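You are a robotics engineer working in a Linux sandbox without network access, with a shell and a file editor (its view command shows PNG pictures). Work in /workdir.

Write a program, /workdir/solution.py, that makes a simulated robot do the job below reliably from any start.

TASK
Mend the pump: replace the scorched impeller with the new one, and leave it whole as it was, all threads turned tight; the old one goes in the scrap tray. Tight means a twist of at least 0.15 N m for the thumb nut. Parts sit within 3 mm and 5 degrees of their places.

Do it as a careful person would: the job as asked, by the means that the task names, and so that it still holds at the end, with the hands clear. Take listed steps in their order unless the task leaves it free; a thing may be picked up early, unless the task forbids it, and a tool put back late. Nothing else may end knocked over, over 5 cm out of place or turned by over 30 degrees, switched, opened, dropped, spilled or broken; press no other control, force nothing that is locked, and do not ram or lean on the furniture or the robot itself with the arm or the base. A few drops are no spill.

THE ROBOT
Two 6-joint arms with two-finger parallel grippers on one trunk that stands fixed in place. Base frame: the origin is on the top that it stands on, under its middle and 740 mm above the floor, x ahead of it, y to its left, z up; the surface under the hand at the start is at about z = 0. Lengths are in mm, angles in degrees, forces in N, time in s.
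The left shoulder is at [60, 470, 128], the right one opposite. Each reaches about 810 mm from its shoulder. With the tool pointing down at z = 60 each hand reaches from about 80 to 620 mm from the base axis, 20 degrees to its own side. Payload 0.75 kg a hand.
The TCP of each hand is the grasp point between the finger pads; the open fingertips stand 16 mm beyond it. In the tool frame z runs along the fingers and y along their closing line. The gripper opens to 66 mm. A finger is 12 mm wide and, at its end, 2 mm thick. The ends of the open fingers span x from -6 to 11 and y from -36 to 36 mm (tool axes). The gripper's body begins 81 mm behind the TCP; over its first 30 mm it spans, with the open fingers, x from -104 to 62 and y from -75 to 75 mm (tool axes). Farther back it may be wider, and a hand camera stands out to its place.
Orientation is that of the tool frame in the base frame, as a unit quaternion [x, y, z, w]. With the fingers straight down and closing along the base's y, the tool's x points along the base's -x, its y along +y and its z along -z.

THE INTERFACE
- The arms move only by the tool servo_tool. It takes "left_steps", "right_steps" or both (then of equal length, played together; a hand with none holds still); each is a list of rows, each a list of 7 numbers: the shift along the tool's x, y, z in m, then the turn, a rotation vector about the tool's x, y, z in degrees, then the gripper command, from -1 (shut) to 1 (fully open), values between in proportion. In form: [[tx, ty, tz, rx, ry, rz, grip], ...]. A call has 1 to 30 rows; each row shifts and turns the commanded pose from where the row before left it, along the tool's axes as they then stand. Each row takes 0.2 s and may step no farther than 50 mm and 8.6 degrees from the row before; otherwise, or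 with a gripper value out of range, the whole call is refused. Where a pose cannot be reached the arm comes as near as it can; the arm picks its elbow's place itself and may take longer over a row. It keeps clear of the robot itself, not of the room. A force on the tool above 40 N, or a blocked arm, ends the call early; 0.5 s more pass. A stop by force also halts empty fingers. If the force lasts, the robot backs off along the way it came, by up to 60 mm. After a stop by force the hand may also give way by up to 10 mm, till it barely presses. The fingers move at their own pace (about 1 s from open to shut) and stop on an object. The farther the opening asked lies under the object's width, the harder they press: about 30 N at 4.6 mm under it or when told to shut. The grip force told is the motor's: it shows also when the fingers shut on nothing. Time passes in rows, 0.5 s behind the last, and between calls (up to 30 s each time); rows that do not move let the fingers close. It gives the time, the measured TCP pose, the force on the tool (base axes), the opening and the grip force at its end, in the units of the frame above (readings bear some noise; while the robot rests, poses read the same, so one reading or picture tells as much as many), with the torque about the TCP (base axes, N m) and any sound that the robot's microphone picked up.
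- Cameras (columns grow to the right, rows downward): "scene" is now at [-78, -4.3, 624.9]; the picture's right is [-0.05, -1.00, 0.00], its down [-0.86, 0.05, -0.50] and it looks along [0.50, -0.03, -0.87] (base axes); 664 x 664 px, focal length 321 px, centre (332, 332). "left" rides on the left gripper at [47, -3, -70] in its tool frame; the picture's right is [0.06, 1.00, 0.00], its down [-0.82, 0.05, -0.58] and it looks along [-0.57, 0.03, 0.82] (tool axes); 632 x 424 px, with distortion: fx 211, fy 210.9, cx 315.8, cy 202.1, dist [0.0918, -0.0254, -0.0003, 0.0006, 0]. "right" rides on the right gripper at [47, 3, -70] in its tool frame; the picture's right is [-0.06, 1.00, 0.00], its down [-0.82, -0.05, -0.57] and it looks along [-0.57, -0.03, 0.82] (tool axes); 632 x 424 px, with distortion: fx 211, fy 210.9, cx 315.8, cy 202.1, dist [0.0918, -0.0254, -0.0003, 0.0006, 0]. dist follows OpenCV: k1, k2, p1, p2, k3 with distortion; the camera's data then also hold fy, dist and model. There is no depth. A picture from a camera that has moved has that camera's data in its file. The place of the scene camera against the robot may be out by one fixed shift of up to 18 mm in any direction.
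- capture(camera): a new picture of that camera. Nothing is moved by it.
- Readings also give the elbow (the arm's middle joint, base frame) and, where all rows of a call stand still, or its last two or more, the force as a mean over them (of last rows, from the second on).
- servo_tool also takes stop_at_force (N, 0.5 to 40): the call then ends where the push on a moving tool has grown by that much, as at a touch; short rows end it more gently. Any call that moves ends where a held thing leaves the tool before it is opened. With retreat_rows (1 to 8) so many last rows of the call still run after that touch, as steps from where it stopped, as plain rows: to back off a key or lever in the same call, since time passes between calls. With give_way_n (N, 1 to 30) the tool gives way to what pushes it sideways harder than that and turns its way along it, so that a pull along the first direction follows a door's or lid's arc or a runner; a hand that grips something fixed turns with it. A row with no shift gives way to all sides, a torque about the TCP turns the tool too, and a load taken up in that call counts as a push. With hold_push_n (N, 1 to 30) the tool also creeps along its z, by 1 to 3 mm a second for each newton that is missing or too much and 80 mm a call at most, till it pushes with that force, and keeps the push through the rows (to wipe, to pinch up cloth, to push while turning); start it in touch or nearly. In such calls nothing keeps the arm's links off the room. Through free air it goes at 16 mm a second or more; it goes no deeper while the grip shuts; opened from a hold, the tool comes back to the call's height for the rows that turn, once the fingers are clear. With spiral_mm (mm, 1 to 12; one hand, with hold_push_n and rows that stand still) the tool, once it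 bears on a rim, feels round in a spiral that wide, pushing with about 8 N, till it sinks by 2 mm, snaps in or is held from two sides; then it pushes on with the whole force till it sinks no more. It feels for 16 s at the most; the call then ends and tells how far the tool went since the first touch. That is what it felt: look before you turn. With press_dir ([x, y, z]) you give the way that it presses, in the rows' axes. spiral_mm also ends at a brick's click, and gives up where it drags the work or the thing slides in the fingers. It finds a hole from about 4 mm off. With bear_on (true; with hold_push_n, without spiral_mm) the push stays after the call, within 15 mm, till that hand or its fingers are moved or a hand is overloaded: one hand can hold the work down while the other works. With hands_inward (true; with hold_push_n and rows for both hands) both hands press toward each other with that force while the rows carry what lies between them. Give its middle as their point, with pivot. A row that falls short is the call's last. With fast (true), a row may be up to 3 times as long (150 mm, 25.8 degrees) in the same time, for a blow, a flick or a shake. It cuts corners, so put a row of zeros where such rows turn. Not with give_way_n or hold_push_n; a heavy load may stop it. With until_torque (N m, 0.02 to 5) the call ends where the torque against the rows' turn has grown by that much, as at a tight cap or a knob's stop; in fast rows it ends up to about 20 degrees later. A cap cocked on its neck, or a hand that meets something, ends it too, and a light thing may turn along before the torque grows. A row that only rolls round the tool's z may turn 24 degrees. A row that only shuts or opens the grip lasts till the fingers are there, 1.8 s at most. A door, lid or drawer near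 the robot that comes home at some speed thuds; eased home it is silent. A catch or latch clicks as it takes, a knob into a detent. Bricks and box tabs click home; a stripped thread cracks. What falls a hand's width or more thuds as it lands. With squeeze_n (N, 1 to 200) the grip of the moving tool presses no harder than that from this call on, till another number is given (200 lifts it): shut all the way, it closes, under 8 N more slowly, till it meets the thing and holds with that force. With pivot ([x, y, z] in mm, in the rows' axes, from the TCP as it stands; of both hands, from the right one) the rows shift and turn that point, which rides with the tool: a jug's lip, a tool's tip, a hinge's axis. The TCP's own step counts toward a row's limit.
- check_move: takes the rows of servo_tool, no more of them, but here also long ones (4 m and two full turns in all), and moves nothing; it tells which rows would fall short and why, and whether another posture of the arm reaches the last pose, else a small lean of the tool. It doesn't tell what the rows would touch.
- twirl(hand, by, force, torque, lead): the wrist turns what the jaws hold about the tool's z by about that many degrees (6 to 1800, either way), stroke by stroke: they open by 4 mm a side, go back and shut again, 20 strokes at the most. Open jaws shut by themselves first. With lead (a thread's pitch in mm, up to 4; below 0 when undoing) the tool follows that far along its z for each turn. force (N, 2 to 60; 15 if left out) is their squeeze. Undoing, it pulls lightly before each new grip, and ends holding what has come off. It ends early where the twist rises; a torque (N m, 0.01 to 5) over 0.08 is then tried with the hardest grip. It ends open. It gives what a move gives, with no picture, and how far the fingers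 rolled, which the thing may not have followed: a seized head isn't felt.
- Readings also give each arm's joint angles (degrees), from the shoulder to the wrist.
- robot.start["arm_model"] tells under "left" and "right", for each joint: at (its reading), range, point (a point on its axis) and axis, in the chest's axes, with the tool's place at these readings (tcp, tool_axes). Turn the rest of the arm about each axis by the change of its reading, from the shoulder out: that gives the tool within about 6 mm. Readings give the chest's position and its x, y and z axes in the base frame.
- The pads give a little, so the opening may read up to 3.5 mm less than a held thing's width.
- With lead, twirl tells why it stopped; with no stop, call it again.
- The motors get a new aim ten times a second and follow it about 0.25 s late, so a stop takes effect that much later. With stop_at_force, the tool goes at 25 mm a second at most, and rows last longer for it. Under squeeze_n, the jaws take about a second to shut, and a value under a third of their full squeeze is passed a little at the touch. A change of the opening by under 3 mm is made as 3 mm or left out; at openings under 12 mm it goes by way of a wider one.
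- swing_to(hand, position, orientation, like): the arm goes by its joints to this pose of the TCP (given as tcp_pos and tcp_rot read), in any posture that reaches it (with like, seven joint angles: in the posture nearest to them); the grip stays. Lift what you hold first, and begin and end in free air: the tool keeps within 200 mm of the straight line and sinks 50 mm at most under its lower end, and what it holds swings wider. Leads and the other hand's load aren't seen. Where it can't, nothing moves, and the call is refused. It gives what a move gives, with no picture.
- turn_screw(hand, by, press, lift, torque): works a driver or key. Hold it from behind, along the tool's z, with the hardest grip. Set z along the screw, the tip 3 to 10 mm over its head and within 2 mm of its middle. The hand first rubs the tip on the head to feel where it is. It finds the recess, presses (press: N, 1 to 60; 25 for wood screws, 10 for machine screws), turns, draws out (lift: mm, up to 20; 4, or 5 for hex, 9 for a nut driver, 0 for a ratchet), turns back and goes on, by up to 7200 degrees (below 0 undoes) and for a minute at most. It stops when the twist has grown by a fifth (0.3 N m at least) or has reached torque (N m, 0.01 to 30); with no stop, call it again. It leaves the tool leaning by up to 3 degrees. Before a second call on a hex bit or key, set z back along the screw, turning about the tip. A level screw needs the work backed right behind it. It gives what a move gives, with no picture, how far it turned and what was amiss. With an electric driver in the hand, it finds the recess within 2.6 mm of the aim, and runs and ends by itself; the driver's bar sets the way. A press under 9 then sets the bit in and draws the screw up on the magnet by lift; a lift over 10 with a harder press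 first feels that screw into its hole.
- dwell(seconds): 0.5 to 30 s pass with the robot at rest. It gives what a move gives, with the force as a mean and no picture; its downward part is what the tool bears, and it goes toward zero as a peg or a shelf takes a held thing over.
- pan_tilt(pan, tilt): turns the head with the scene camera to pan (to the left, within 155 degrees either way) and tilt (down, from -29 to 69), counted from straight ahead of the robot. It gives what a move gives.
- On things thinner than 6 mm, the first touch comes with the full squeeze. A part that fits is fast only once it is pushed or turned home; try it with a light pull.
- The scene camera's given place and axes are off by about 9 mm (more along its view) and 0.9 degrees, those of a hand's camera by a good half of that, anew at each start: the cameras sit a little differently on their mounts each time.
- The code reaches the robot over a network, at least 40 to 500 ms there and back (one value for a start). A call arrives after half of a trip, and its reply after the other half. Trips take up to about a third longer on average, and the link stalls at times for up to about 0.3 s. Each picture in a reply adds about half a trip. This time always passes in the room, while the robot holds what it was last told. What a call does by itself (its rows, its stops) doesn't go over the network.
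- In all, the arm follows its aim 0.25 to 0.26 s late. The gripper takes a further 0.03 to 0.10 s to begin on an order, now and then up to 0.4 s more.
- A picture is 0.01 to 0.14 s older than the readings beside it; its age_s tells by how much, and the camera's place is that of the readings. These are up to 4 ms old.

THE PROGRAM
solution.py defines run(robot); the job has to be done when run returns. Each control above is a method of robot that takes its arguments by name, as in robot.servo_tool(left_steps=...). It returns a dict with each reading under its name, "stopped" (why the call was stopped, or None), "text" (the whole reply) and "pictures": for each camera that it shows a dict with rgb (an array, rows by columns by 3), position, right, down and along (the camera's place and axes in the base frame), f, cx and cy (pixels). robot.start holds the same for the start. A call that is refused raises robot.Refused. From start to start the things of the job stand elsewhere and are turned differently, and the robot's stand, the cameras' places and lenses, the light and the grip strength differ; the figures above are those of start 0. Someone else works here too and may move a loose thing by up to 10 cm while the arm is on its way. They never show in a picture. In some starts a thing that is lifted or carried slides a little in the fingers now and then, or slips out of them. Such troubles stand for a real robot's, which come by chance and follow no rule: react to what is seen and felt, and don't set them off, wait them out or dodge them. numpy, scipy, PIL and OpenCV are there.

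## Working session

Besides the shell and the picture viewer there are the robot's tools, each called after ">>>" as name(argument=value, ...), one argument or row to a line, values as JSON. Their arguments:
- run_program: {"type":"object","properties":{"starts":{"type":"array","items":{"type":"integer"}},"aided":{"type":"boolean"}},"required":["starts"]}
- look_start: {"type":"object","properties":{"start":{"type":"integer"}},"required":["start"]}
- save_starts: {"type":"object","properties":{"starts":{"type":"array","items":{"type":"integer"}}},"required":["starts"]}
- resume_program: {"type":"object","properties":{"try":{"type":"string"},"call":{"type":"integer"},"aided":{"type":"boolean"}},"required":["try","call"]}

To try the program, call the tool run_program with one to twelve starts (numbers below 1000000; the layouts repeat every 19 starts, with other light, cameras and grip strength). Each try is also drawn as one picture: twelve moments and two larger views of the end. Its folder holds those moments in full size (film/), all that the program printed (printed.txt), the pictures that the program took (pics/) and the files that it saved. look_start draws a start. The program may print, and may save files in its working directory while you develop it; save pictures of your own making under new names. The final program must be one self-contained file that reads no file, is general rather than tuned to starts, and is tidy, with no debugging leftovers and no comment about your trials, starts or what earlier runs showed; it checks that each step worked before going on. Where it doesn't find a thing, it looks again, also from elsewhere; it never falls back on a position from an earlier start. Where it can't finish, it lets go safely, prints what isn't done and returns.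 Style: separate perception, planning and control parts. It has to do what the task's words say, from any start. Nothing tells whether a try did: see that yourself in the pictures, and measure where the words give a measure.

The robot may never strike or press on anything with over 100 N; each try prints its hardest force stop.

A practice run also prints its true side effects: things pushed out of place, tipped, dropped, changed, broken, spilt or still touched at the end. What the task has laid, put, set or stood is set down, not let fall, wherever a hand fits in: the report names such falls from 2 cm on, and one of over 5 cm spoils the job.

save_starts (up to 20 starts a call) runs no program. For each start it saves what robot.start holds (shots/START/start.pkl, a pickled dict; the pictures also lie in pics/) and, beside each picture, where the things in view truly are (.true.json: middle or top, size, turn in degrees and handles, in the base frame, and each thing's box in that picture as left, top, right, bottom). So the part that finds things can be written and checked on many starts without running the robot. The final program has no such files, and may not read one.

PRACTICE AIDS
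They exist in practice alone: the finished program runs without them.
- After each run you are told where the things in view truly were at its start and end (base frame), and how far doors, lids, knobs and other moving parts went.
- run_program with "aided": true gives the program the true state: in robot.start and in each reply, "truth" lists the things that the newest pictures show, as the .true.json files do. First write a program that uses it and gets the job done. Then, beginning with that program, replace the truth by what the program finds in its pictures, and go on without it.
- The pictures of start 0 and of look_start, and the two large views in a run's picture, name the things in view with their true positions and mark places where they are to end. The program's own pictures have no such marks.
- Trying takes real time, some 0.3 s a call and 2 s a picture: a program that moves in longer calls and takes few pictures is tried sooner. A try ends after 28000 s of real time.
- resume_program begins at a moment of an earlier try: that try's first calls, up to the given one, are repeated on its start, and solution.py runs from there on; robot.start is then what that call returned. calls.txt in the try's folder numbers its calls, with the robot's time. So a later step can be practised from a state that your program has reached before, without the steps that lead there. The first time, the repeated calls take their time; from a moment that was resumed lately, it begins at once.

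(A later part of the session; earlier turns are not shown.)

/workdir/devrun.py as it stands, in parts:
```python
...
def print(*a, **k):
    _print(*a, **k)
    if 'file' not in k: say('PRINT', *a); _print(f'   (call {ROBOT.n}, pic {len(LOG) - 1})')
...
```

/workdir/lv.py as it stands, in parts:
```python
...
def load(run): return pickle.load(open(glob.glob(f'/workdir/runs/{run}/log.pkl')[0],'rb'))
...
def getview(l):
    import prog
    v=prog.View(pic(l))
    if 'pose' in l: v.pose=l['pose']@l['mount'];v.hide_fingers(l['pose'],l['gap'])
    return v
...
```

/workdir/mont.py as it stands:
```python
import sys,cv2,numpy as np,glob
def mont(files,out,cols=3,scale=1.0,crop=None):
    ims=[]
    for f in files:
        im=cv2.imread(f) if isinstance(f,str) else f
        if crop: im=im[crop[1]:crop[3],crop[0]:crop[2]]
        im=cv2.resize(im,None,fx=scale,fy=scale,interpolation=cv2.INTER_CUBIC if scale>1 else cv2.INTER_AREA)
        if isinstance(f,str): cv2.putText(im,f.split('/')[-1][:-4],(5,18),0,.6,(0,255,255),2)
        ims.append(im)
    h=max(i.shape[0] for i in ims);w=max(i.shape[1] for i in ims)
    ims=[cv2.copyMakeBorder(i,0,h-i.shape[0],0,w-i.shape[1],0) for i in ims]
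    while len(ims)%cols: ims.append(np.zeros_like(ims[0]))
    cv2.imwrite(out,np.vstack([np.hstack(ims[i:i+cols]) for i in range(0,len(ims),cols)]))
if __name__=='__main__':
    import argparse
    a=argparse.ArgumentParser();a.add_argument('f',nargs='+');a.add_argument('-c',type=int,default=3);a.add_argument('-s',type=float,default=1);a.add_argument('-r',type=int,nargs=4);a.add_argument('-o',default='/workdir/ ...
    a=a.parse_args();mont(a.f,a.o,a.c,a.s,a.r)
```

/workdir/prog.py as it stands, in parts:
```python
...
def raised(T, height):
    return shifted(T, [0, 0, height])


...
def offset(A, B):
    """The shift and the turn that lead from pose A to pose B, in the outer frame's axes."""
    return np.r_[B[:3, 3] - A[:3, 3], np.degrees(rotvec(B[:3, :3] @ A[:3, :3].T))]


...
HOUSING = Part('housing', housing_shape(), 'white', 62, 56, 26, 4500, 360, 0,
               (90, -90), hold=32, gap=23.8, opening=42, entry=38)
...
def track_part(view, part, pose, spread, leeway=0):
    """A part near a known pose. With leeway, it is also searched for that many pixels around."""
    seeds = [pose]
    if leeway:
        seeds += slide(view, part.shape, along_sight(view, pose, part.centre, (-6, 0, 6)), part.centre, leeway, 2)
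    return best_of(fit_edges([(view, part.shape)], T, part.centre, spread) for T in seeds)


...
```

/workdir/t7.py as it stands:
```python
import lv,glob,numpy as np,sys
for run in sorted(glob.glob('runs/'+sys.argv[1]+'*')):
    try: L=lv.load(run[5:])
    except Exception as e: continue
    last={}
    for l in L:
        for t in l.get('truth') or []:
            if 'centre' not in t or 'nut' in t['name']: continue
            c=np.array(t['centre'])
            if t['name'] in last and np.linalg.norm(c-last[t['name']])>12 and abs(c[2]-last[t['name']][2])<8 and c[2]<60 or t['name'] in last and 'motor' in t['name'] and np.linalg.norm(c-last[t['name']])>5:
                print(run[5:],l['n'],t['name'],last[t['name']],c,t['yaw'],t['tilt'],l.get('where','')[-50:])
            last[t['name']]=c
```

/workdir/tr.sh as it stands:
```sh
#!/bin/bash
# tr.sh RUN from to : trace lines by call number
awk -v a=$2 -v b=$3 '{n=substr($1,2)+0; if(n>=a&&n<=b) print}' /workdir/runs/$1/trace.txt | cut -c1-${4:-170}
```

View /workdir/v/b.png

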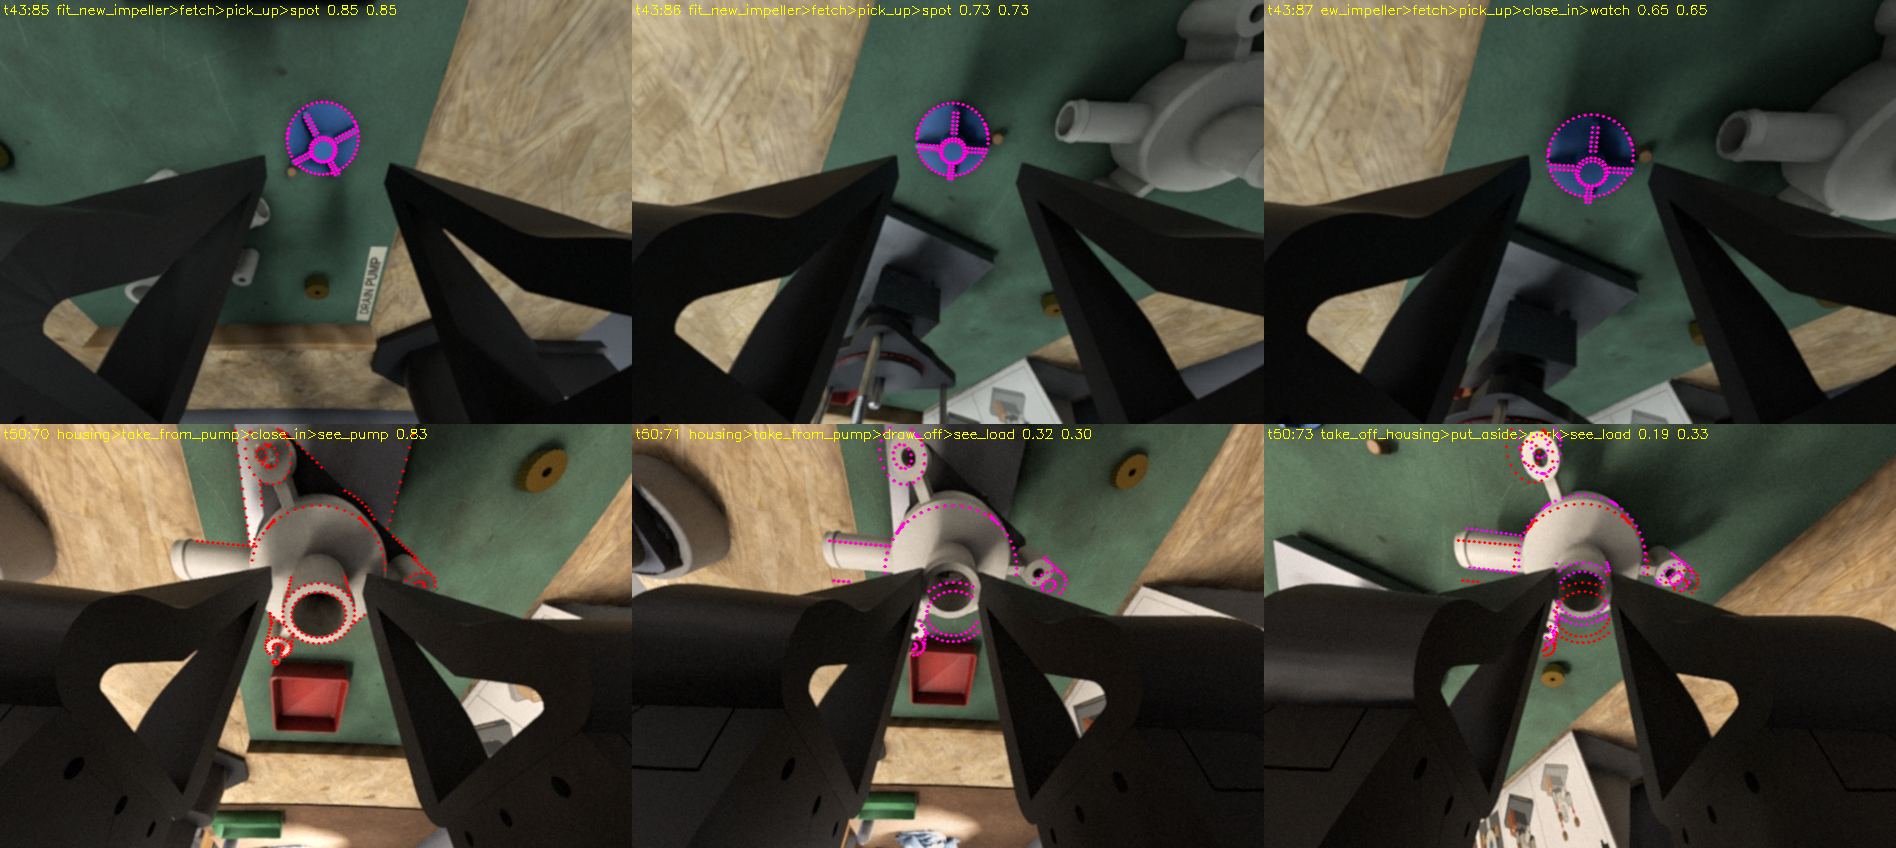

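View /workdir/v/a.png

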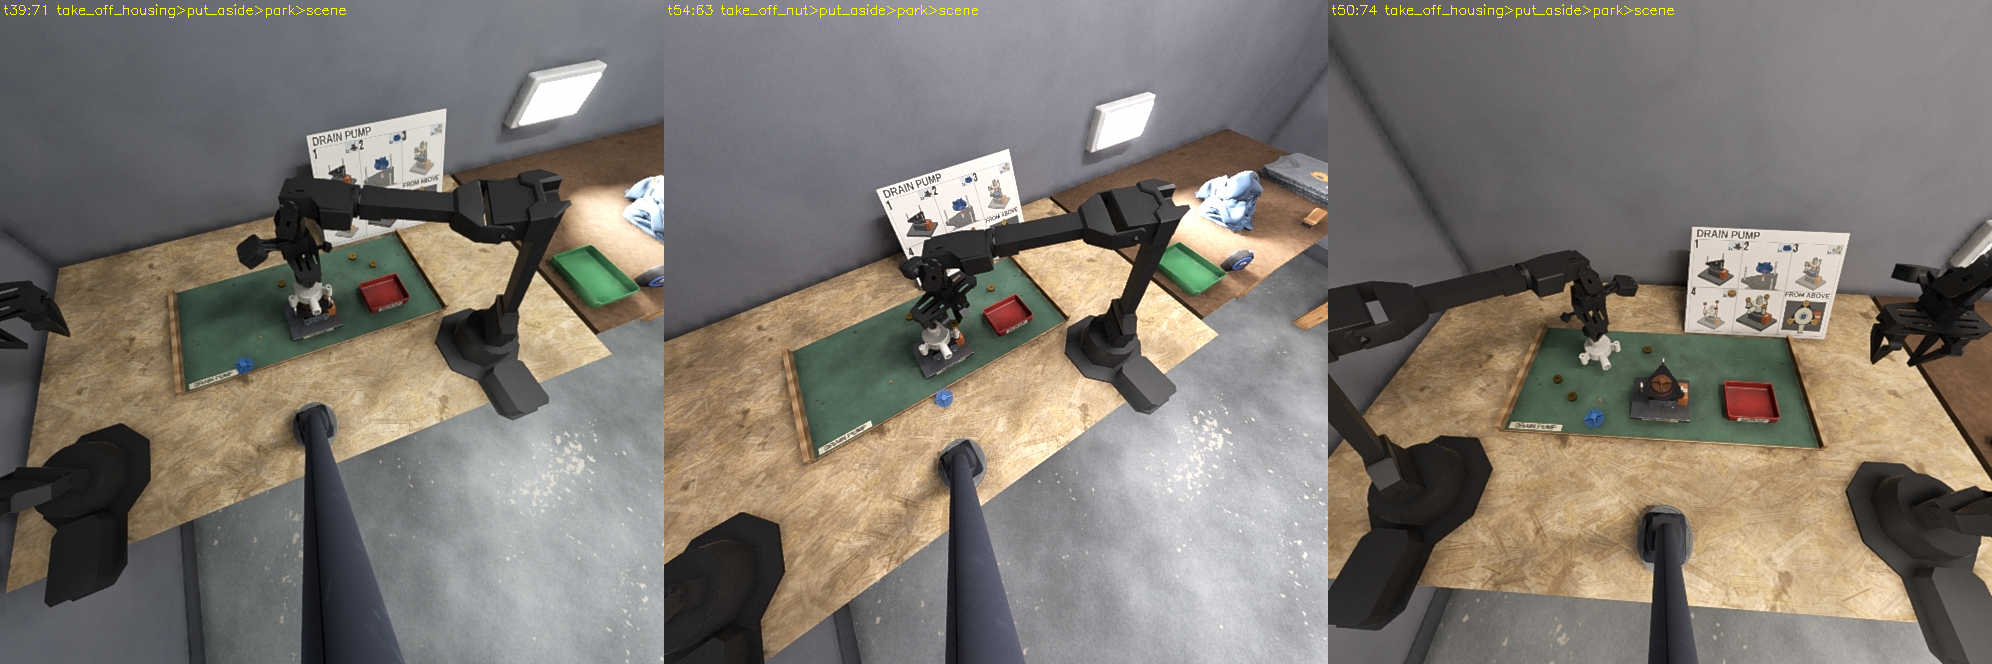

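```bash
cd /workdir; ./tr.sh 023_start40 717 785 190 | grep -v 'REPLY None' | head -120; cat tt.py
```

```text
[717 t1139 p218]   follow 9 r tip [259.29 -91.63 155.91] F[ 0.   0.1 -1.1] gap 31.8 err [-0.11 -1.73  0.71] j [ 62.  14.  83.   1.  84. -73.]
[717 t1139 p218] ===== 10 tighten nut 3 p housing [272.0, -131.0, 113.0] y-89.0 t0;  impeller [278.0, -131.0, 98.0] y-180.0 t0; thumb nut [326.0, -130.0, 118.0] y-145.0 t0; thumb nut [257.0,
[717 t1139 p218] PICK_UP
[717 t1139 p218] ENGAGE
[717 t1139 p218] REST
[718 t1142 p218]   follow 12 r tip [ 420.15 -181.45   57.77] F[1.  0.2 0.9] gap 31.8 err [1.97 6.3  1.49] j [ 38.  25.  85.   2.  71. -70.]
[719 t1142 p219]     track thumb nut 0.96 69 [ 0.   -0.01  0.03  0.    0.01 -0.  ]
[719 t1142 p219]     find thumb nut 0.96 69 [ 419.47 -186.4    10.65    0.01    0.    109.45]
[719 t1142 p219]     colour 0.84
[719 t1142 p219] CLOSE_IN
[720 t1146 p219]   follow 7 r tip [ 420.08 -184.18   30.31] F[0.7 1.  1. ] gap 31.8 err [ 0.69  2.15 -0.34] j [ 38.  27.  88.   2.  67. -72.]
[722 t1148 p219]   settle 2 [-0.68  0.55 -0.73 -0.21  0.7   0.32] [-1.3 -0.2 -0.7]
[723 t1148 p220]     track thumb nut 0.78 56 [-0.32 -0.35 -1.01 -1.01 -0.23  0.  ]
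[723 t1148 p220]     track thumb nut 0.79 57 [ 0.02 -0.04 -0.01 -0.01  0.    0.  ]
[724 t1150 p220]   follow 4 r tip [ 419.6  -184.28   15.6 ] F[0.9 0.7 2.1] gap 31.8 err [0.44 2.23 1.16] j [ 38.  27.  89.   2.  64. -71.]
[725 t1151 p220]   settle 1 [-0.46  0.11 -0.63 -0.44  0.19  0.02] [-2.4 -2.7  0.1]
[727 t1152 p221]     track thumb nut 0.67 48 [-0.16 -0.48  0.58 -0.59 -1.03 -0.  ]
[727 t1152 p221]     track thumb nut 0.65 47 [ 0.05 -0.09  0.14 -0.01 -0.03  0.  ]
[728 t1154 p221]   roll 1 (0, 0) True twist 0.0 r tip [ 419.67 -186.7    14.1 ] F[-0.8 -1.1 -0.9] gap 21.5
[729 t1156 p221]   follow 5 r tip [ 420.92 -186.67   40.98] F[ 0.1 -0.9 -2.7] gap 21.5 err [ 1.29  0.11 -3.13] j [ 38.  26.  86.   1.  69. -71.]
[730 t1156 p222]     track thumb nut 0.83 40 [ 0.83  0.45 -0.63 -0.39 -0.05  0.  ]
[730 t1156 p222] INSERT
[731 t1159 p222] REPLY stopped in row 7 (right hand): the held thing left the tool; the commanded pose is now the measured one ['stopped in row 7 (right hand): the held thing left the tool; 
[731 t1159 p222] PRINT the thumb nut slipped out of the fingers; trying again
[731 t1159 p222] RECOVER
[733 t1161 p222]   roll 1 (0, 10.0) True twist 0.0 r tip [ 350.81 -181.94  129.4 ] F[1.2 1.7 0.4] gap 10.0
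[734 t1164 p222]   follow 12 r tip [ 350.05 -183.18  176.37] F[ 0.2  0.1 -1.4] gap 10.0 err [-0.8  -1.26  1.97] j [ 44.  10.  84.   1.  86. -65.]
[734 t1164 p222] PICK_UP
[734 t1164 p222] ENGAGE
[734 t1164 p222] REST
[735 t1166 p222]   roll 1 (0, 32) True twist 0.02 r tip [ 350.42 -183.11  178.59] F[ 0.6  1.1 -0.8] gap 31.8
[736 t1170 p222]   follow 14 r tip [ 351.82 -181.78   58.51] F[ 0.3 -0.5  1.1] gap 31.8 err [1.11 0.03 1.51] j [ 44.  15.  99.   2.  65. -76.]
[737 t1170 p223]     find thumb nut 0.84 69 [ 354.46 -217.31   25.25   68.23 -164.71   -7.45]
[737 t1170 p223]     colour 0.9
[737 t1170 p223] ENGAGE
[737 t1170 p223] REST
[738 t1181 p223]   follow 16 r tip [ 371.89 -234.67   42.96] F[0.4 0.3 0.9] gap 31.8 err [-0.49  0.76  0.12] j [  16.   28.   98.   41.   83. -133.]
[739 t1181 p224]     find thumb nut 0.67 61 [ 355.83 -215.81   25.33  172.71   46.32   -0.82]
[739 t1181 p224]     colour 0.51
[739 t1181 p224] CLOSE_IN
[740 t1188 p224]   follow 7 r tip [ 360.27 -223.66   25.  ] F[ 3.8  0.8 -1.8] gap 31.8 err [ 0.19 -0.38  1.1 ] j [  15.   25.  109.   51.   72. -132.]
[740 t1188 p224]   settle 0 [ 0.19 -0.38  1.1   0.16 -0.08  0.31] [ 3.8  0.8 -1.8]
[741 t1188 p225]     track thumb nut 0.52 48 [ 0.31 -0.06  0.04 -0.39 -0.14  0.01]
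[742 t1191 p225]   follow 5 r tip [ 355.18 -210.13   19.2 ] F[ 1.9 -0.5  8.7] gap 31.8 err [0.53 3.2  5.08] j [  17.   26.  110.   53.   70. -132.]
[752 t1201 p225]   settle 10 [ 0.84  0.9   4.78 -0.13 -0.63  1.05] [-2.8 -0.1 29. ]
[754 t1202 p226]     track thumb nut 0.52 47 [-0.2   0.26 -0.2  -0.1   0.33 -0.01]
[759 t1207 p226] REPLY stopped in row 1 (right hand): the force on the tool passed its limit at 43 N (the readings are from after the stop); the commanded pose is now the measured one ['stop
[759 t1207 p226] PRINT the right arm was stopped: stopped in row 1 (right hand): the force on the tool passed its limit at 43 N (the readings are from after the stop); the commanded pose is 
[759 t1207 p226] RECOVER
[761 t1209 p226]   roll 1 (0, 41.8) True twist -0.04 r tip [ 356.96 -211.13   19.37] F[0.7 0.8 0. ] gap 42.2
[762 t1213 p226]   follow 12 r tip [ 354.81 -211.93   64.31] F[-1.2 -0.6 -1.9] gap 42.2 err [-2.12 -0.8  -0.07] j [  17.   20.  108.   51.   75. -126.]
[762 t1213 p226] PICK_UP
[762 t1213 p226] ENGAGE
[762 t1213 p226] REST
[763 t1217 p226]   roll 1 (0, 32) True twist 0.0 r tip [ 355.4  -211.48   65.52] F[ 1.2  0.6 -2. ] gap 31.8
[764 t1219 p226]   follow 4 r tip [ 368.05 -240.78   41.8 ] F[0.  0.3 1. ] gap 31.8 err [-2.26 -0.95  0.88] j [  13.   23.  108.   49.   76. -130.]
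[765 t1219 p227]     find thumb nut 0.68 63 [ 355.81 -215.65   25.2    -0.02  179.14   -2.02]
[765 t1219 p227]     colour 0.57
[765 t1219 p227] CLOSE_IN
[766 t1226 p227]   follow 7 r tip [ 360.31 -222.27   24.2 ] F[-3.5 -0.8  0.5] gap 31.8 err [-1.52 -0.45  0.37] j [  17.   31.   99.   43.   82. -135.]
[767 t1227 p227]   settle 1 [-0.25 -0.09 -0.54 -0.27 -0.17  0.24] [ 0.4  0.5 -1.1]
[768 t1227 p228]     track thumb nut 0.56 51 [-0.33  0.44 -0.28 -1.11  0.87 -0.04]
[769 t1229 p228]   follow 4 r tip [ 355.06 -211.19   19.28] F[ 1.4 -0.1 10.4] gap 31.8 err [1.6  2.1  5.76] j [  19.   31.  100.   45.   80. -135.]
[779 t1239 p228]   settle 10 [ 2.1   2.11  5.3   1.   -0.29  0.34] [-3.7 -1.1 32. ]
[781 t1240 p229]     track thumb nut 0.42 35 [ 1.05 -1.07  0.74 -2.05 -0.7   0.03]
[781 t1240 p229] PRINT the thumb nut is no longer between the fingers; trying again
[781 t1240 p229] RECOVER
[783 t1243 p229]   roll 1 (0, 41.8) True twist -0.03 r tip [ 355.81 -210.79   19.06] F[-0.6 -0.5 26.1] gap 41.8
[784 t1246 p229]   follow 12 r tip [ 350.48 -220.45   33.4 ] F[-0.8  0.2 -2. ] gap 42.2 err [ -4.84  -8.9  -30.51] j [  19.   30.   98.   41.   84. -129.]
[784 t1246 p229] PICK_UP
[784 t1246 p229] ENGAGE
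[784 t1246 p229] REST
[785 t1250 p229]   roll 1 (0, 32) True twist -0.04 r tip [ 351.43 -220.31   34.83] F[-0.4  0.3 -1.5] gap 31.8
import lv,sys
L=lv.load(sys.argv[1])
for i in sys.argv[3:]:
    l=L[int(i)];print(i,l['n'],[(t['name'][-8:],t['centre'],t['yaw'],t['tilt'],t.get('foot_top_z')) for t in l['truth'] or [] if any(k in t['name'] for k in sys.argv[2].split(',')) and 'centre' in t])
```

```bash
cd /workdir; python lv.py 023_start40 222 223 224 225 226 227 228 229 235 -c 3
```

```text
(no output)
```

View /workdir/v/a.png

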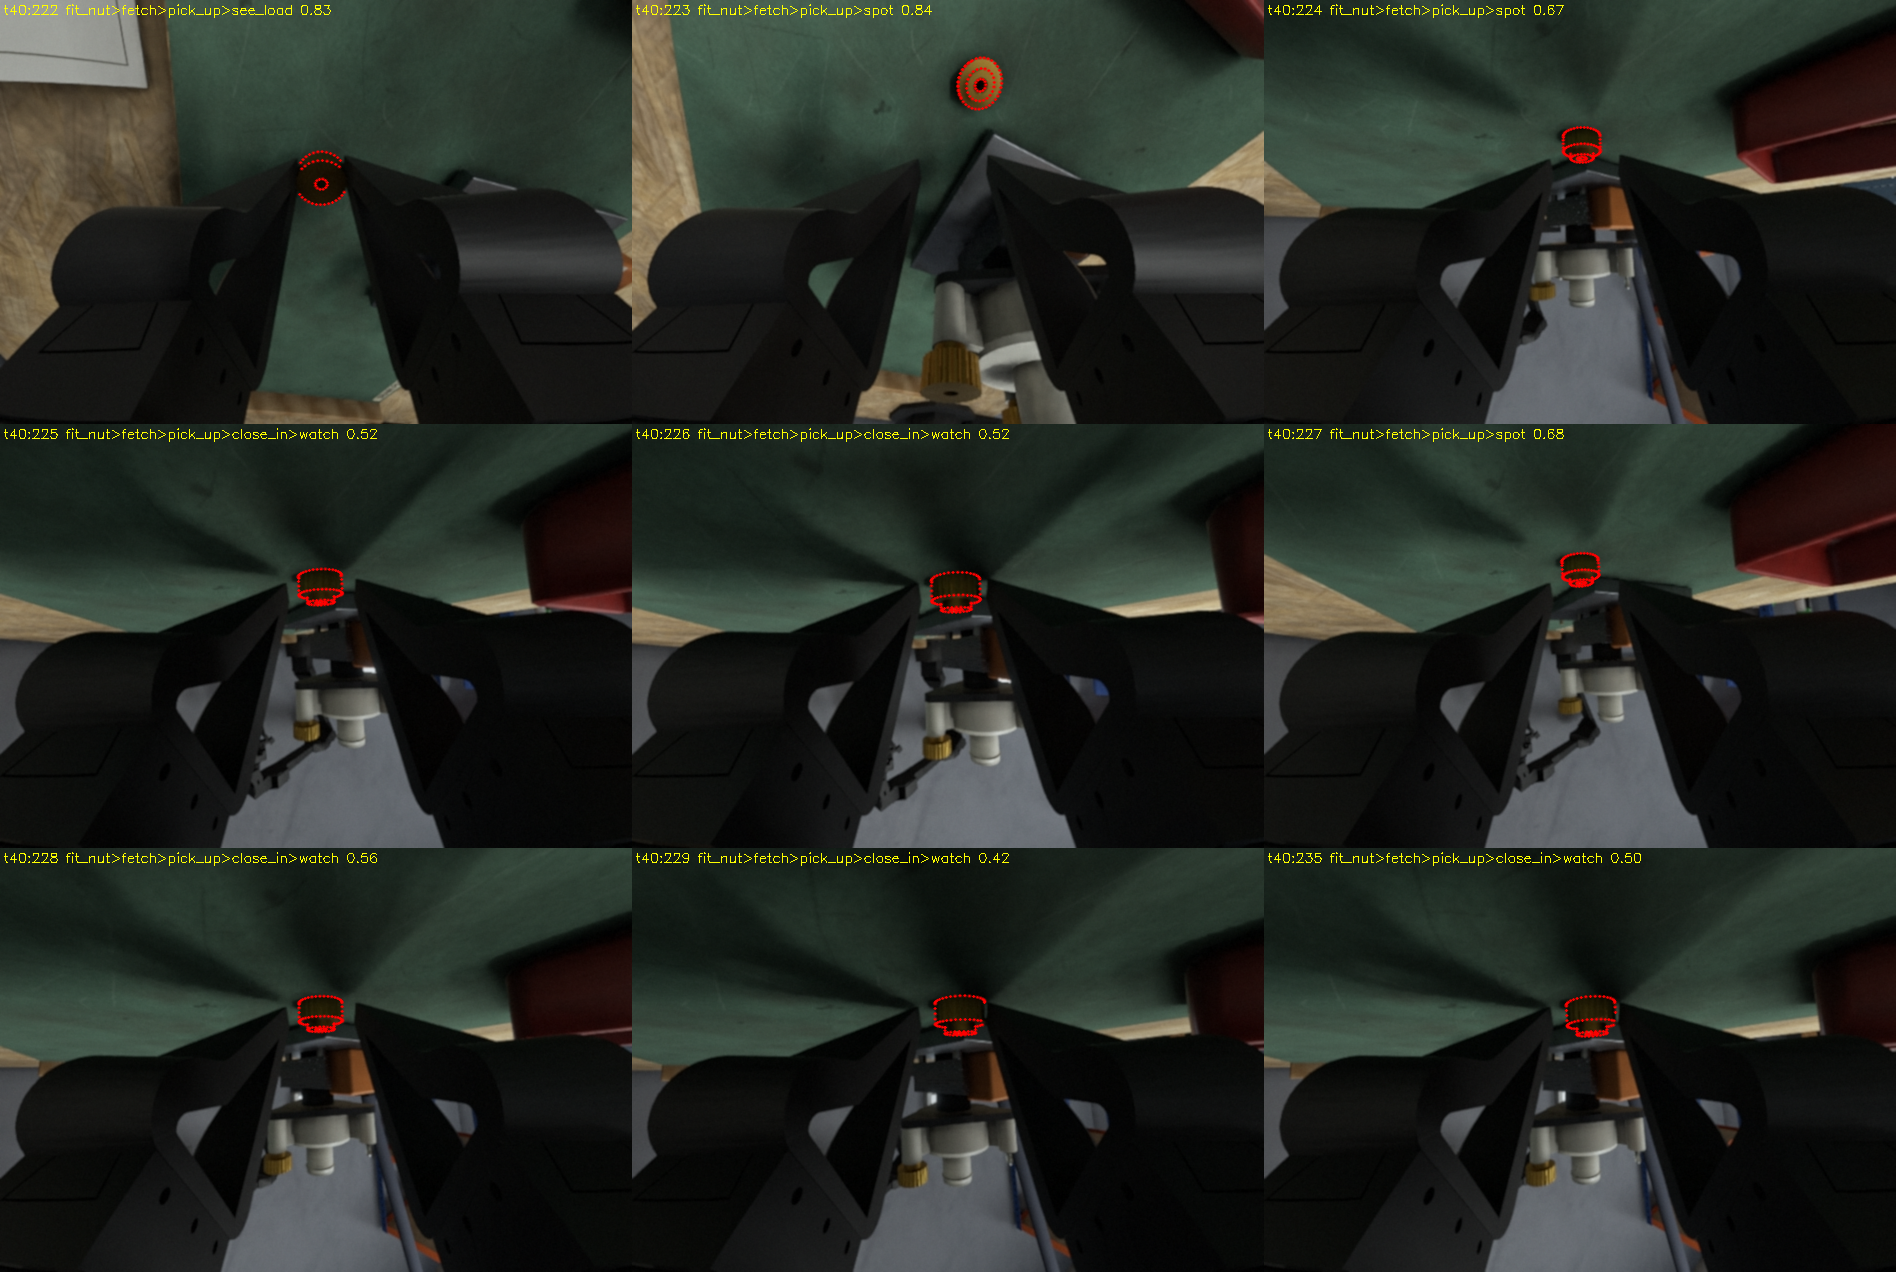

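```bash
cd /workdir; cat > t23.py <<'E'
import pickle,sys,numpy as np
from scipy.spatial.transform import Rotation as R
np.set_printoptions(precision=2,suppress=True,linewidth=170)
C=pickle.load(open(f'runs/{sys.argv[1]}/calls.pkl','rb'));a,b=int(sys.argv[2]),int(sys.argv[3]);s=sys.argv[4]
for n,name,k,r in C:
    if a<=n<=b and name=='servo_tool':
        M=R.from_quat(r[s+'_tcp_rot']).as_matrix();F=np.array(r[s+'_wrist_force']);T=np.array(r[s+'_torque'])*1000
        p=np.cross(F,T)/(F@F)
        print(n,'z',M[:,2],'x',M[:,0],'F',F,'T',T,'p(base)',p,'tool',M.T@p,'Fdir tool',M.T@F/np.linalg.norm(F))
E
python t23.py 023_start40 740 759 right; python t23.py 023_start43 352 356 left; python tt.py 023_start40 nut 223 224 226 229;  ./tr.sh 023_start41 640 700 170 | head -90
```

```text
740 z [-0.39  0.67 -0.64] x [ 0.29 -0.57 -0.77] F [ 3.8  0.8 -1.8] T [40. 40. 20.] p(base) [ 4.8  -8.08  6.55] tool [  0.95  -0.12 -11.42] Fdir tool [ 0.48 -0.88  0.05]
742 z [-0.38  0.67 -0.63] x [ 0.29 -0.56 -0.77] F [ 1.9 -0.5  8.7] T [50. 80. 70.] p(base) [-9.19  3.8   2.23] tool [-6.53  6.3   4.64] Fdir tool [-0.66 -0.14 -0.74]
743 z [-0.38  0.68 -0.63] x [ 0.29 -0.56 -0.77] F [-0.7 -0.1 12.1] T [150. -70. -10.] p(base) [ 5.77 12.31  0.44] tool [ -5.61 -10.92   5.85] Fdir tool [-0.78  0.07 -0.62]
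744 z [-0.38  0.67 -0.64] x [ 0.29 -0.57 -0.77] F [-1.4 -0.9 15.8] T [230.  10.  40.] p(base) [-0.77 14.62  0.76] tool [-9.1  -6.29  9.62] Fdir tool [-0.76  0.12 -0.64]
745 z [-0.38  0.67 -0.64] x [ 0.29 -0.57 -0.77] F [-0.5  0.  18.2] T [260. -30.  20.] p(base) [ 1.65 14.31  0.05] tool [-7.73 -8.26  8.91] Fdir tool [-0.77  0.04 -0.63]
746 z [-0.37  0.67 -0.64] x [ 0.29 -0.57 -0.76] F [-1.1  0.3 20.5] T [240.  10.  20.] p(base) [-0.47 11.72 -0.2 ] tool [-6.72 -5.15  8.12] Fdir tool [-0.79  0.06 -0.61]
747 z [-0.38  0.67 -0.65] x [ 0.3  -0.57 -0.76] F [-1.9 -0.3 21.4] T [190. -90. -70.] p(base) [4.22 8.52 0.49] tool [-4.02 -7.76  3.77] Fdir tool [-0.78  0.1  -0.62]
748 z [-0.38  0.66 -0.65] x [ 0.3  -0.57 -0.76] F [-0.4  0.  23.5] T [250. -20. -20.] p(base) [ 0.85 10.62  0.01] tool [-5.85 -5.85  6.71] Fdir tool [-0.77  0.03 -0.64]
749 z [-0.38  0.66 -0.65] x [ 0.3  -0.58 -0.76] F [-2.1 -0.3 25.4] T [ 250. -150.  -40.] p(base) [5.88 9.65 0.6 ] tool [-4.25 -9.78  3.77] Fdir tool [-0.78  0.1  -0.62]
750 z [-0.38  0.66 -0.65] x [ 0.3  -0.57 -0.76] F [-1.8 -0.2 24.4] T [ 140. -100.  -90.] p(base) [4.11 5.44 0.35] tool [-2.13 -6.23  1.79] Fdir tool [-0.78  0.09 -0.62]
751 z [-0.38  0.65 -0.65] x [ 0.31 -0.57 -0.76] F [-2.6 -1.2 26. ] T [ 330. -270.  -70.] p(base) [10.38 12.27  1.6 ] tool [ -5.06 -15.05   3.  ] Fdir tool [-0.76  0.13 -0.64]
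752 z [-0.39  0.65 -0.65] x [ 0.31 -0.57 -0.76] F [-2.8 -0.1 29. ] T [ 290. -240.   30.] p(base) [ 8.2  10.01  0.83] tool [ -3.82 -12.06   2.82] Fdir tool [-0.78  0.11 -0.61]
753 z [-0.39  0.65 -0.65] x [ 0.31 -0.57 -0.76] F [-0.8 -0.1 25. ] T [ 350. -210.  -70.] p(base) [ 8.4  13.9   0.32] tool [ -5.61 -14.18   5.6 ] Fdir tool [-0.77  0.05 -0.64]
755 z [-0.38  0.66 -0.65] x [ 0.3  -0.57 -0.76] F [-2.9 -1.4 31. ] T [ 330. -360.    0.] p(base) [11.49 10.53  1.55] tool [ -3.72 -15.14   1.5 ] Fdir tool [-0.76  0.12 -0.64]
756 z [-0.39  0.66 -0.65] x [ 0.3  -0.57 -0.76] F [-2.3 -0.3 33.1] T [ 410. -440.  -30.] p(base) [13.24 12.26  1.03] tool [ -3.77 -17.53   2.25] Fdir tool [-0.78  0.09 -0.62]
757 z [-0.39  0.66 -0.64] x [ 0.3  -0.57 -0.77] F [-3.5 -0.6 35. ] T [ 410. -460.  -30.] p(base) [13.02 11.51  1.5 ] tool [ -3.77 -16.97   1.47] Fdir tool [-0.78  0.12 -0.61]
758 z [-0.39  0.66 -0.64] x [ 0.3  -0.57 -0.77] F [-3.6 -0.6 37.8] T [ 470. -510.  -20.] p(base) [13.38 12.27  1.47] tool [ -4.05 -17.65   1.88] Fdir tool [-0.78  0.11 -0.61]
759 z [-0.39  0.66 -0.64] x [ 0.3  -0.57 -0.77] F [0.9 0.3 2.9] T [ 60. -70. -40.] p(base) [20.52 22.56 -8.7 ] tool [ -0.07 -29.11  12.56] Fdir tool [-0.7  -0.28 -0.66]
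352 z [-0.04  0.02 -1.  ] x [-0.48  0.88  0.04] F [-0.3 -0.6  1. ] T [110. 120. -10.] p(base) [-78.62  73.79  20.69] tool [103.12 -34.32 -15.61] Fdir tool [-0.28 -0.48 -0.83]
354 z [-0.04  0.02 -1.  ] x [-0.48  0.88  0.03] F [-5.9  6.6 27.4] T [ 750. -440.  200.] p(base) [16.13 26.21 -2.84] tool [15.09 26.84  2.63] Fdir tool [ 0.33 -0.1  -0.94]
355 z [-0.04  0.02 -1.  ] x [-0.49  0.87  0.03] F [-7.5  8.9 18.6] T [ 550. -180.  250.] p(base) [11.58 25.14 -7.36] tool [16.1  22.5   7.41] Fdir tool [ 0.55 -0.12 -0.83]
356 z [-0.04  0.01 -1.  ] x [-0.49  0.87  0.03] F [-0.4  0.7  3.8] T [  60. -110.    0.] p(base) [27.7  15.11  0.13] tool [-0.38 31.53 -1.03] Fdir tool [ 0.24 -0.03 -0.97]
223 737 [('humb nut', [326.0, -130.0, 118.0], -145.0, 0, [111.0, 125.0]), ('humb nut', [257.0, -87.0, 118.0], -115.0, 0, [111.0, 125.0]), ('humb nut', [353.0, -217.0, 18.0], 50.0, 180, [11.0, 25.0])]
224 739 [('humb nut', [326.0, -130.0, 118.0], -145.0, 0, [111.0, 125.0]), ('humb nut', [257.0, -87.0, 118.0], -115.0, 0, [111.0, 125.0]), ('humb nut', [353.0, -217.0, 18.0], 50.0, 180, [11.0, 25.0])]
226 754 [('humb nut', [326.0, -130.0, 118.0], -145.0, 0, [111.0, 125.0]), ('humb nut', [257.0, -87.0, 118.0], -115.0, 0, [111.0, 125.0]), ('humb nut', [353.0, -217.0, 18.0], 50.0, 180, [11.0, 25.0])]
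229 781 [('humb nut', [326.0, -130.0, 118.0], -145.0, 0, [111.0, 125.0]), ('humb nut', [257.0, -87.0, 118.0], -115.0, 0, [111.0, 125.0]), ('humb nut', [353.0, -217.0, 18.0], 50.0, 180, [11.0, 25.0])]
[642 t1056 p194]   settle 4 [-0.44  0.29 -0.43 -0.24  0.45 -0.07] [-1.2 -1.3 -1.1]
[644 t1057 p195]     track thumb nut 0.92 65 [ 0.23 -0.03 -0.22 -1.03 -0.36  0.  ]
[644 t1057 p195]     track thumb nut 0.93 66 [ 0.   -0.   -0.   -0.05 -0.02  0.  ]
[645 t1058 p195]   roll 1 (0, 0) True twist -0.04 r tip [ 438.03 -147.58   15.77] F[-2.  -0.7 -0.2] gap 21.0
[646 t1060 p195]   follow 5 r tip [ 437.82 -147.68   42.66] F[ 0.3 -1.  -1.6] gap 21.3 err [-0.18 -0.08 -3.11] j [41. 32. 76. -1. 72. -9.]
[647 t1060 p196]     track thumb nut 0.23 10 [-1.19  0.2  -0.72 -0.86 -0.23  0.  ]
[647 t1060 p196]     track thumb nut 0.32 14 [-0.7   0.6  -1.36  1.38 -2.95  0.  ]
[647 t1060 p196] PRINT the thumb nut is not seen in the fingers; trying again
[647 t1060 p196] RECOVER
[648 t1061 p196] REPLY stopped in row 1 (right hand): the held thing left the tool; the commanded pose is now the measured one ['stopped in row 1 (right hand): the held t
[648 t1061 p196] PRINT the thumb nut slipped out of the fingers
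[648 t1061 p196] PICK_UP
[648 t1061 p196] ENGAGE
[648 t1061 p196] REST
[649 t1063 p196]   roll 1 (0, 32) True twist -0.04 r tip [ 438.18 -147.34   43.67] F[1.2 0.9 0.7] gap 32.1
[650 t1064 p196]   follow 3 r tip [ 438.15 -148.87   84.24] F[-0.2  0.5 -1.9] gap 32.1 err [-0.6  -1.26 -0.33] j [41. 29. 73. -1. 77. -9.]
[651 t1064 p197]     find thumb nut 0.94 83 [ 436.54 -155.27   21.19   90.31   52.74  -90.21]
[651 t1064 p197]     colour 0.79
[651 t1064 p197] ENGAGE
[651 t1064 p197] REST
[652 t1071 p197]   follow 17 r tip [ 418.08 -186.85   50.23] F[ 3.9 -0.1 -1.4] gap 32.1 err [-0.14  0.76  4.97] j [  28.    9.  131.  105.   24. -128.]
[653 t1071 p198]     find thumb nut 0.96 69 [ 430.18 -152.51   19.24   89.51   54.24  -88.68]
[653 t1071 p198]     colour 0.75
[653 t1071 p198] CLOSE_IN
[654 t1075 p198]   follow 8 r tip [ 420.99 -166.79   28.26] F[-1.7 -1.6  1.4] gap 32.1 err [-1.21  1.16  1.9 ] j [  30.   15.  128.  113.   24. -136.]
[657 t1078 p198]   settle 3 [-0.08 -0.76  0.07 -0.39  0.02 -0.9 ] [ 1.2 -0.6 -1.6]
[658 t1078 p199]     track thumb nut 0.89 62 [ 0.63 -0.65  0.41 -0.61  0.32  0.14]
[659 t1080 p199]   follow 4 r tip [ 428.64 -158.17   17.93] F[-2.8 -1.3  0.8] gap 32.1 err [0.43 0.03 0.74] j [  31.   18.  126.  113.   24. -136.]
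[659 t1080 p199]   settle 0 [ 0.43  0.03  0.74  0.35 -0.23 -0.03] [-2.8 -1.3  0.8]
[661 t1081 p200]     track thumb nut 0.87 59 [ 0.9   0.08 -0.22 -0.44  0.23 -0.9 ]
[662 t1082 p200]   roll 1 (0, 0) True twist 0.09 r tip [ 428.87 -157.96   18.24] F[0.8 0.2 0. ] gap 21.8
[663 t1084 p200]   follow 5 r tip [ 428.48 -157.73   49.59] F[ 0.7  0.  -1.7] gap 21.8 err [-0.41  0.18  1.3 ] j [  31.   13.  125.  101.   22. -123.]
[664 t1084 p201]     track thumb nut 0.88 44 [-0.06 -0.1   0.02 -0.62  0.33 -0.25]
[664 t1084 p201] PARK
[665 t1084 p202] parking [393.82 -11.31  11.  ]
[665 t1084 p202] parking [ 404.73 -211.26   11.  ]
[667 t1094 p202]   follow 31 r tip [ 406.   -209.56   49.7 ] F[-0.8 -0.1 -2.8] gap 21.8 err [1.04 0.24 1.13] j [ 21.  12. 117.  53.  45.  75.]
[668 t1094 p203]     track thumb nut 0.92 46 [-0.02 -0.17  0.15 -0.73 -0.25 -0.01]
[668 t1094 p203] SET_DOWN
[669 t1096 p203]   follow 5 r tip [ 404.68 -209.58   28.02] F[ 0.2 -0.7  0.7] gap 21.8 err [-0.23  0.23 -0.34] j [ 20.  15. 118.  56.  43.  70.]
[670 t1097 p203]   push [ 0.   0.  -2.5] [0 0 0] r tip [ 404.6  -209.24   25.87] F[1.4 0.  1.6] gap 21.8
[671 t1098 p203]   push [ 0.   0.  -2.5] [0 0 0] r tip [ 404.95 -209.45   23.19] F[1.  0.1 1.2] gap 21.8
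[672 t1099 p203]   push [ 0.   0.  -2.5] [0 0 0] r tip [ 405.5  -209.53   20.67] F[0.7 0.  0.6] gap 21.8
[673 t1100 p203]   push [ 0.   0.  -2.5] [0 0 0] r tip [ 405.66 -209.44   17.67] F[ 0.6 -0.5  0.2] gap 21.8
[674 t1101 p203]   push [ 0.   0.  -2.5] [0 0 0] r tip [ 405.95 -209.65   15.57] F[0.1 0.3 0.7] gap 21.8
[675 t1102 p203]   push [ 0.   0.  -2.5] [0 0 0] r tip [ 405.91 -209.42   14.08] F[ 0.2 -0.5  2.6] gap 21.8
[676 t1103 p203]   push [ 0.   0.  -2.5] [0 0 0] r tip [ 406.03 -209.12   14.04] F[-1.6 -2.2  8.2] gap 21.8
[678 t1105 p203]   roll 1 (0, 32) True twist -0.06 r tip [ 406.15 -208.42   14.47] F[-1.2 -0.7 -0.7] gap 31.8
[679 t1107 p203]   follow 7 r tip [ 406.27 -207.93   57.43] F[-0.5  0.6 -1.9] gap 31.8 err [0.06 0.42 1.7 ] j [ 20.  11. 117.  54.  46.  75.]
[680 t1107 p204]     track thumb nut 0.91 63 [ 0.01 -0.01  0.03  0.03 -0.   -0.  ]
[680 t1107 p204]     find thumb nut 0.91 63 [ 405.73 -210.26    6.83    0.02   -0.03   99.48]
[680 t1107 p204]     colour 0.92
[680 t1107 p204] PICK_UP
[680 t1107 p204] ENGAGE
[680 t1107 p204] REST
[681 t1111 p204]   follow 10 r tip [ 406.77 -209.49   52.85] F[-2.4 -1.9 -1.1] gap 31.8 err [0.97 0.71 0.02] j [37. 19. 96. -1. 65. 76.]
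[682 t1111 p205]     track thumb nut 0.94 68 [ 0.03 -0.03 -0.1   0.03  0.02  0.  ]
[682 t1111 p205]     find thumb nut 0.94 68 [ 410.12 -209.26   10.32    0.04    0.02    8.1 ]
[682 t1111 p205]     colour 0.82
[682 t1111 p205] CLOSE_IN
[683 t1114 p205]   follow 6 r tip [ 411.49 -210.43   29.34] F[0.7 0.3 0.6] gap 31.8 err [ 1.31 -1.1  -0.98] j [37. 21. 96. -1. 62. 77.]
[685 t1116 p205]   settle 2 [ 0.04 -0.4  -1.26 -0.05  0.24  0.01] [ 1.7  0.5 -0.6]
[686 t1116 p206]     track thumb nut 0.89 63 [ 0.14 -0.3  -0.11 -0.37  1.09  0.  ]
[686 t1116 p206]     track thumb nut 0.9 64 [ 0.02  0.01 -0.02 -0.01  0.04  0.  ]
[687 t1118 p206]   follow 4 r tip [ 411.08 -207.22   17.15] F[1.6 0.9 1.8] gap 31.8 err [0.47 2.2  2.16] j [37. 23. 97. -1. 59. 77.]
[697 t1128 p206]   settle 10 [-0.82  0.6  -0.43  0.03  0.35 -0.02] [ 0.7  0.2 -2.5]
[699 t1129 p207]     track thumb nut 0.83 59 [-0.02 -0.15 -0.56 -0.85  0.33 -0.01]
[699 t1129 p207]     track thumb nut 0.82 58 [-0.15  0.22  0.45 -0.01  0.01 -0.  ]
[700 t1130 p207]   roll 1 (0, 0) True twist -0.02 r tip [ 410.2  -208.24   14.66] F[-0.4  0.2  1. ] gap 20.9
```

```bash
cd /workdir; python tt.py 023_start50 housing 70 71 72 73 74 75; python - <<'E'
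import lv,numpy as np
from prog import *
np.set_printoptions(precision=1,suppress=True,linewidth=170)
L=lv.load('023_start50')
for i in (71,73):
    l=L[i];v=lv.getview(l);P=l['pose']@l['hold']
    for dz in (0,-5,-10,-15,-20):
        f=track_part(v,HOUSING,raised(P,dz),(4,4,6,6));print(i,dz,round(f.share,2),f.count,offset(P,f.pose))
E
python t7.py 023 | tail -20
grep -h ' settle ' runs/02[23]*/trace.txt | sed -E 's/.*\[([^]]*)\]$/\1/' | python -c "
import sys,numpy as np
F=np.array([[float(x) for x in l.split()] for l in sys.stdin]);print(len(F));print(np.percentile(np.hypot(F[:,0],F[:,1]),[50,90,99,99.7]),np.percentile(F[:,2],[.3,1,50,90,99,99.5]));print(np.sort(F[:,2])[-25:]);print(np.sort(np.hypot(F[:,0],F[:,1]))[-25:])"
```

```text
70 248 [(' housing', [273.0, 20.0, 113.0], -90.0, 0, [85.0, 141.0])]
71 263 [(' housing', [273.0, 21.0, 141.0], -90.0, 1, [112.0, 170.0])]
72 265 [(' housing', [272.0, 21.0, 184.0], -90.0, 1, [155.0, 214.0])]
73 267 [(' housing', [374.0, 185.0, 56.0], -61.0, 1, [26.0, 86.0])]
74 269 [(' housing', [374.0, 185.0, 99.0], -60.0, 1, [69.0, 128.0])]
71 0 0.28 52 [ 0.1 -0.  -1.6  0.3  1.4  0.1]
71 -5 0.28 55 [ 0.7 -0.2 -4.7 -0.9 -1.7  0.2]
71 -10 0.31 65 [  0.5  -0.7 -10.6  -0.6  -0.7  -0.4]
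71 -15 0.77 176 [  0.4  -0.4 -17.5  -1.   -0.4   0.2]
71 -20 0.77 177 [  0.4  -0.4 -17.5  -1.   -0.4   0.2]
73 0 0.18 34 [-1.1  0.2  0.1  0.   1.4  0.2]
73 -5 0.33 65 [-1.6  0.1 -5.6 -0.4  1.1  0.1]
73 -10 0.35 72 [  1.1  -0.3 -10.   -0.6  -0.9   0. ]
73 -15 0.8 185 [  0.6  -0.2 -17.4  -0.7  -0.8   0.2]
73 -20 0.8 183 [  0.6  -0.2 -17.4  -0.6  -0.8   0.2]
1005
[1.65529454 4.07774164 6.23158501 6.92270507] [-2.8   -2.6   -0.1    1.4    2.3   23.504]
[ 2.2  2.2  2.2  2.2  2.2  2.2  2.2  2.2  2.2  2.2  2.2  2.3  2.3  2.3
  2.3  2.3  2.4  3.3  4.1 23.9 29.  30.3 32.  33.8 34. ]
[5.44242593 5.46260011 5.46260011 5.63205114 5.68594759 5.75847202
 5.79396237 5.81807528 5.81807528 5.82494635 5.83095189 5.88217647
 5.91692488 5.94810894 6.24339651 6.31347765 6.44127317 6.55133574
 6.57647322 6.62419806 6.64830806 6.92603783 7.1063352  7.13442359
 7.3006849 ]Traceback (most recent call last):
  File "/workdir/tt.py", line 4, in <module>
    l=L[int(i)];print(i,l['n'],[(t['name'][-8:],t['centre'],t['yaw'],t['tilt'],t.get('foot_top_z')) for t in l['truth'] or [] if any(k in t['name'] for k in sys.argv[2].split(',')) and 'centre' in t])
      ~^^^^^^^^
IndexError: list index out of range
```

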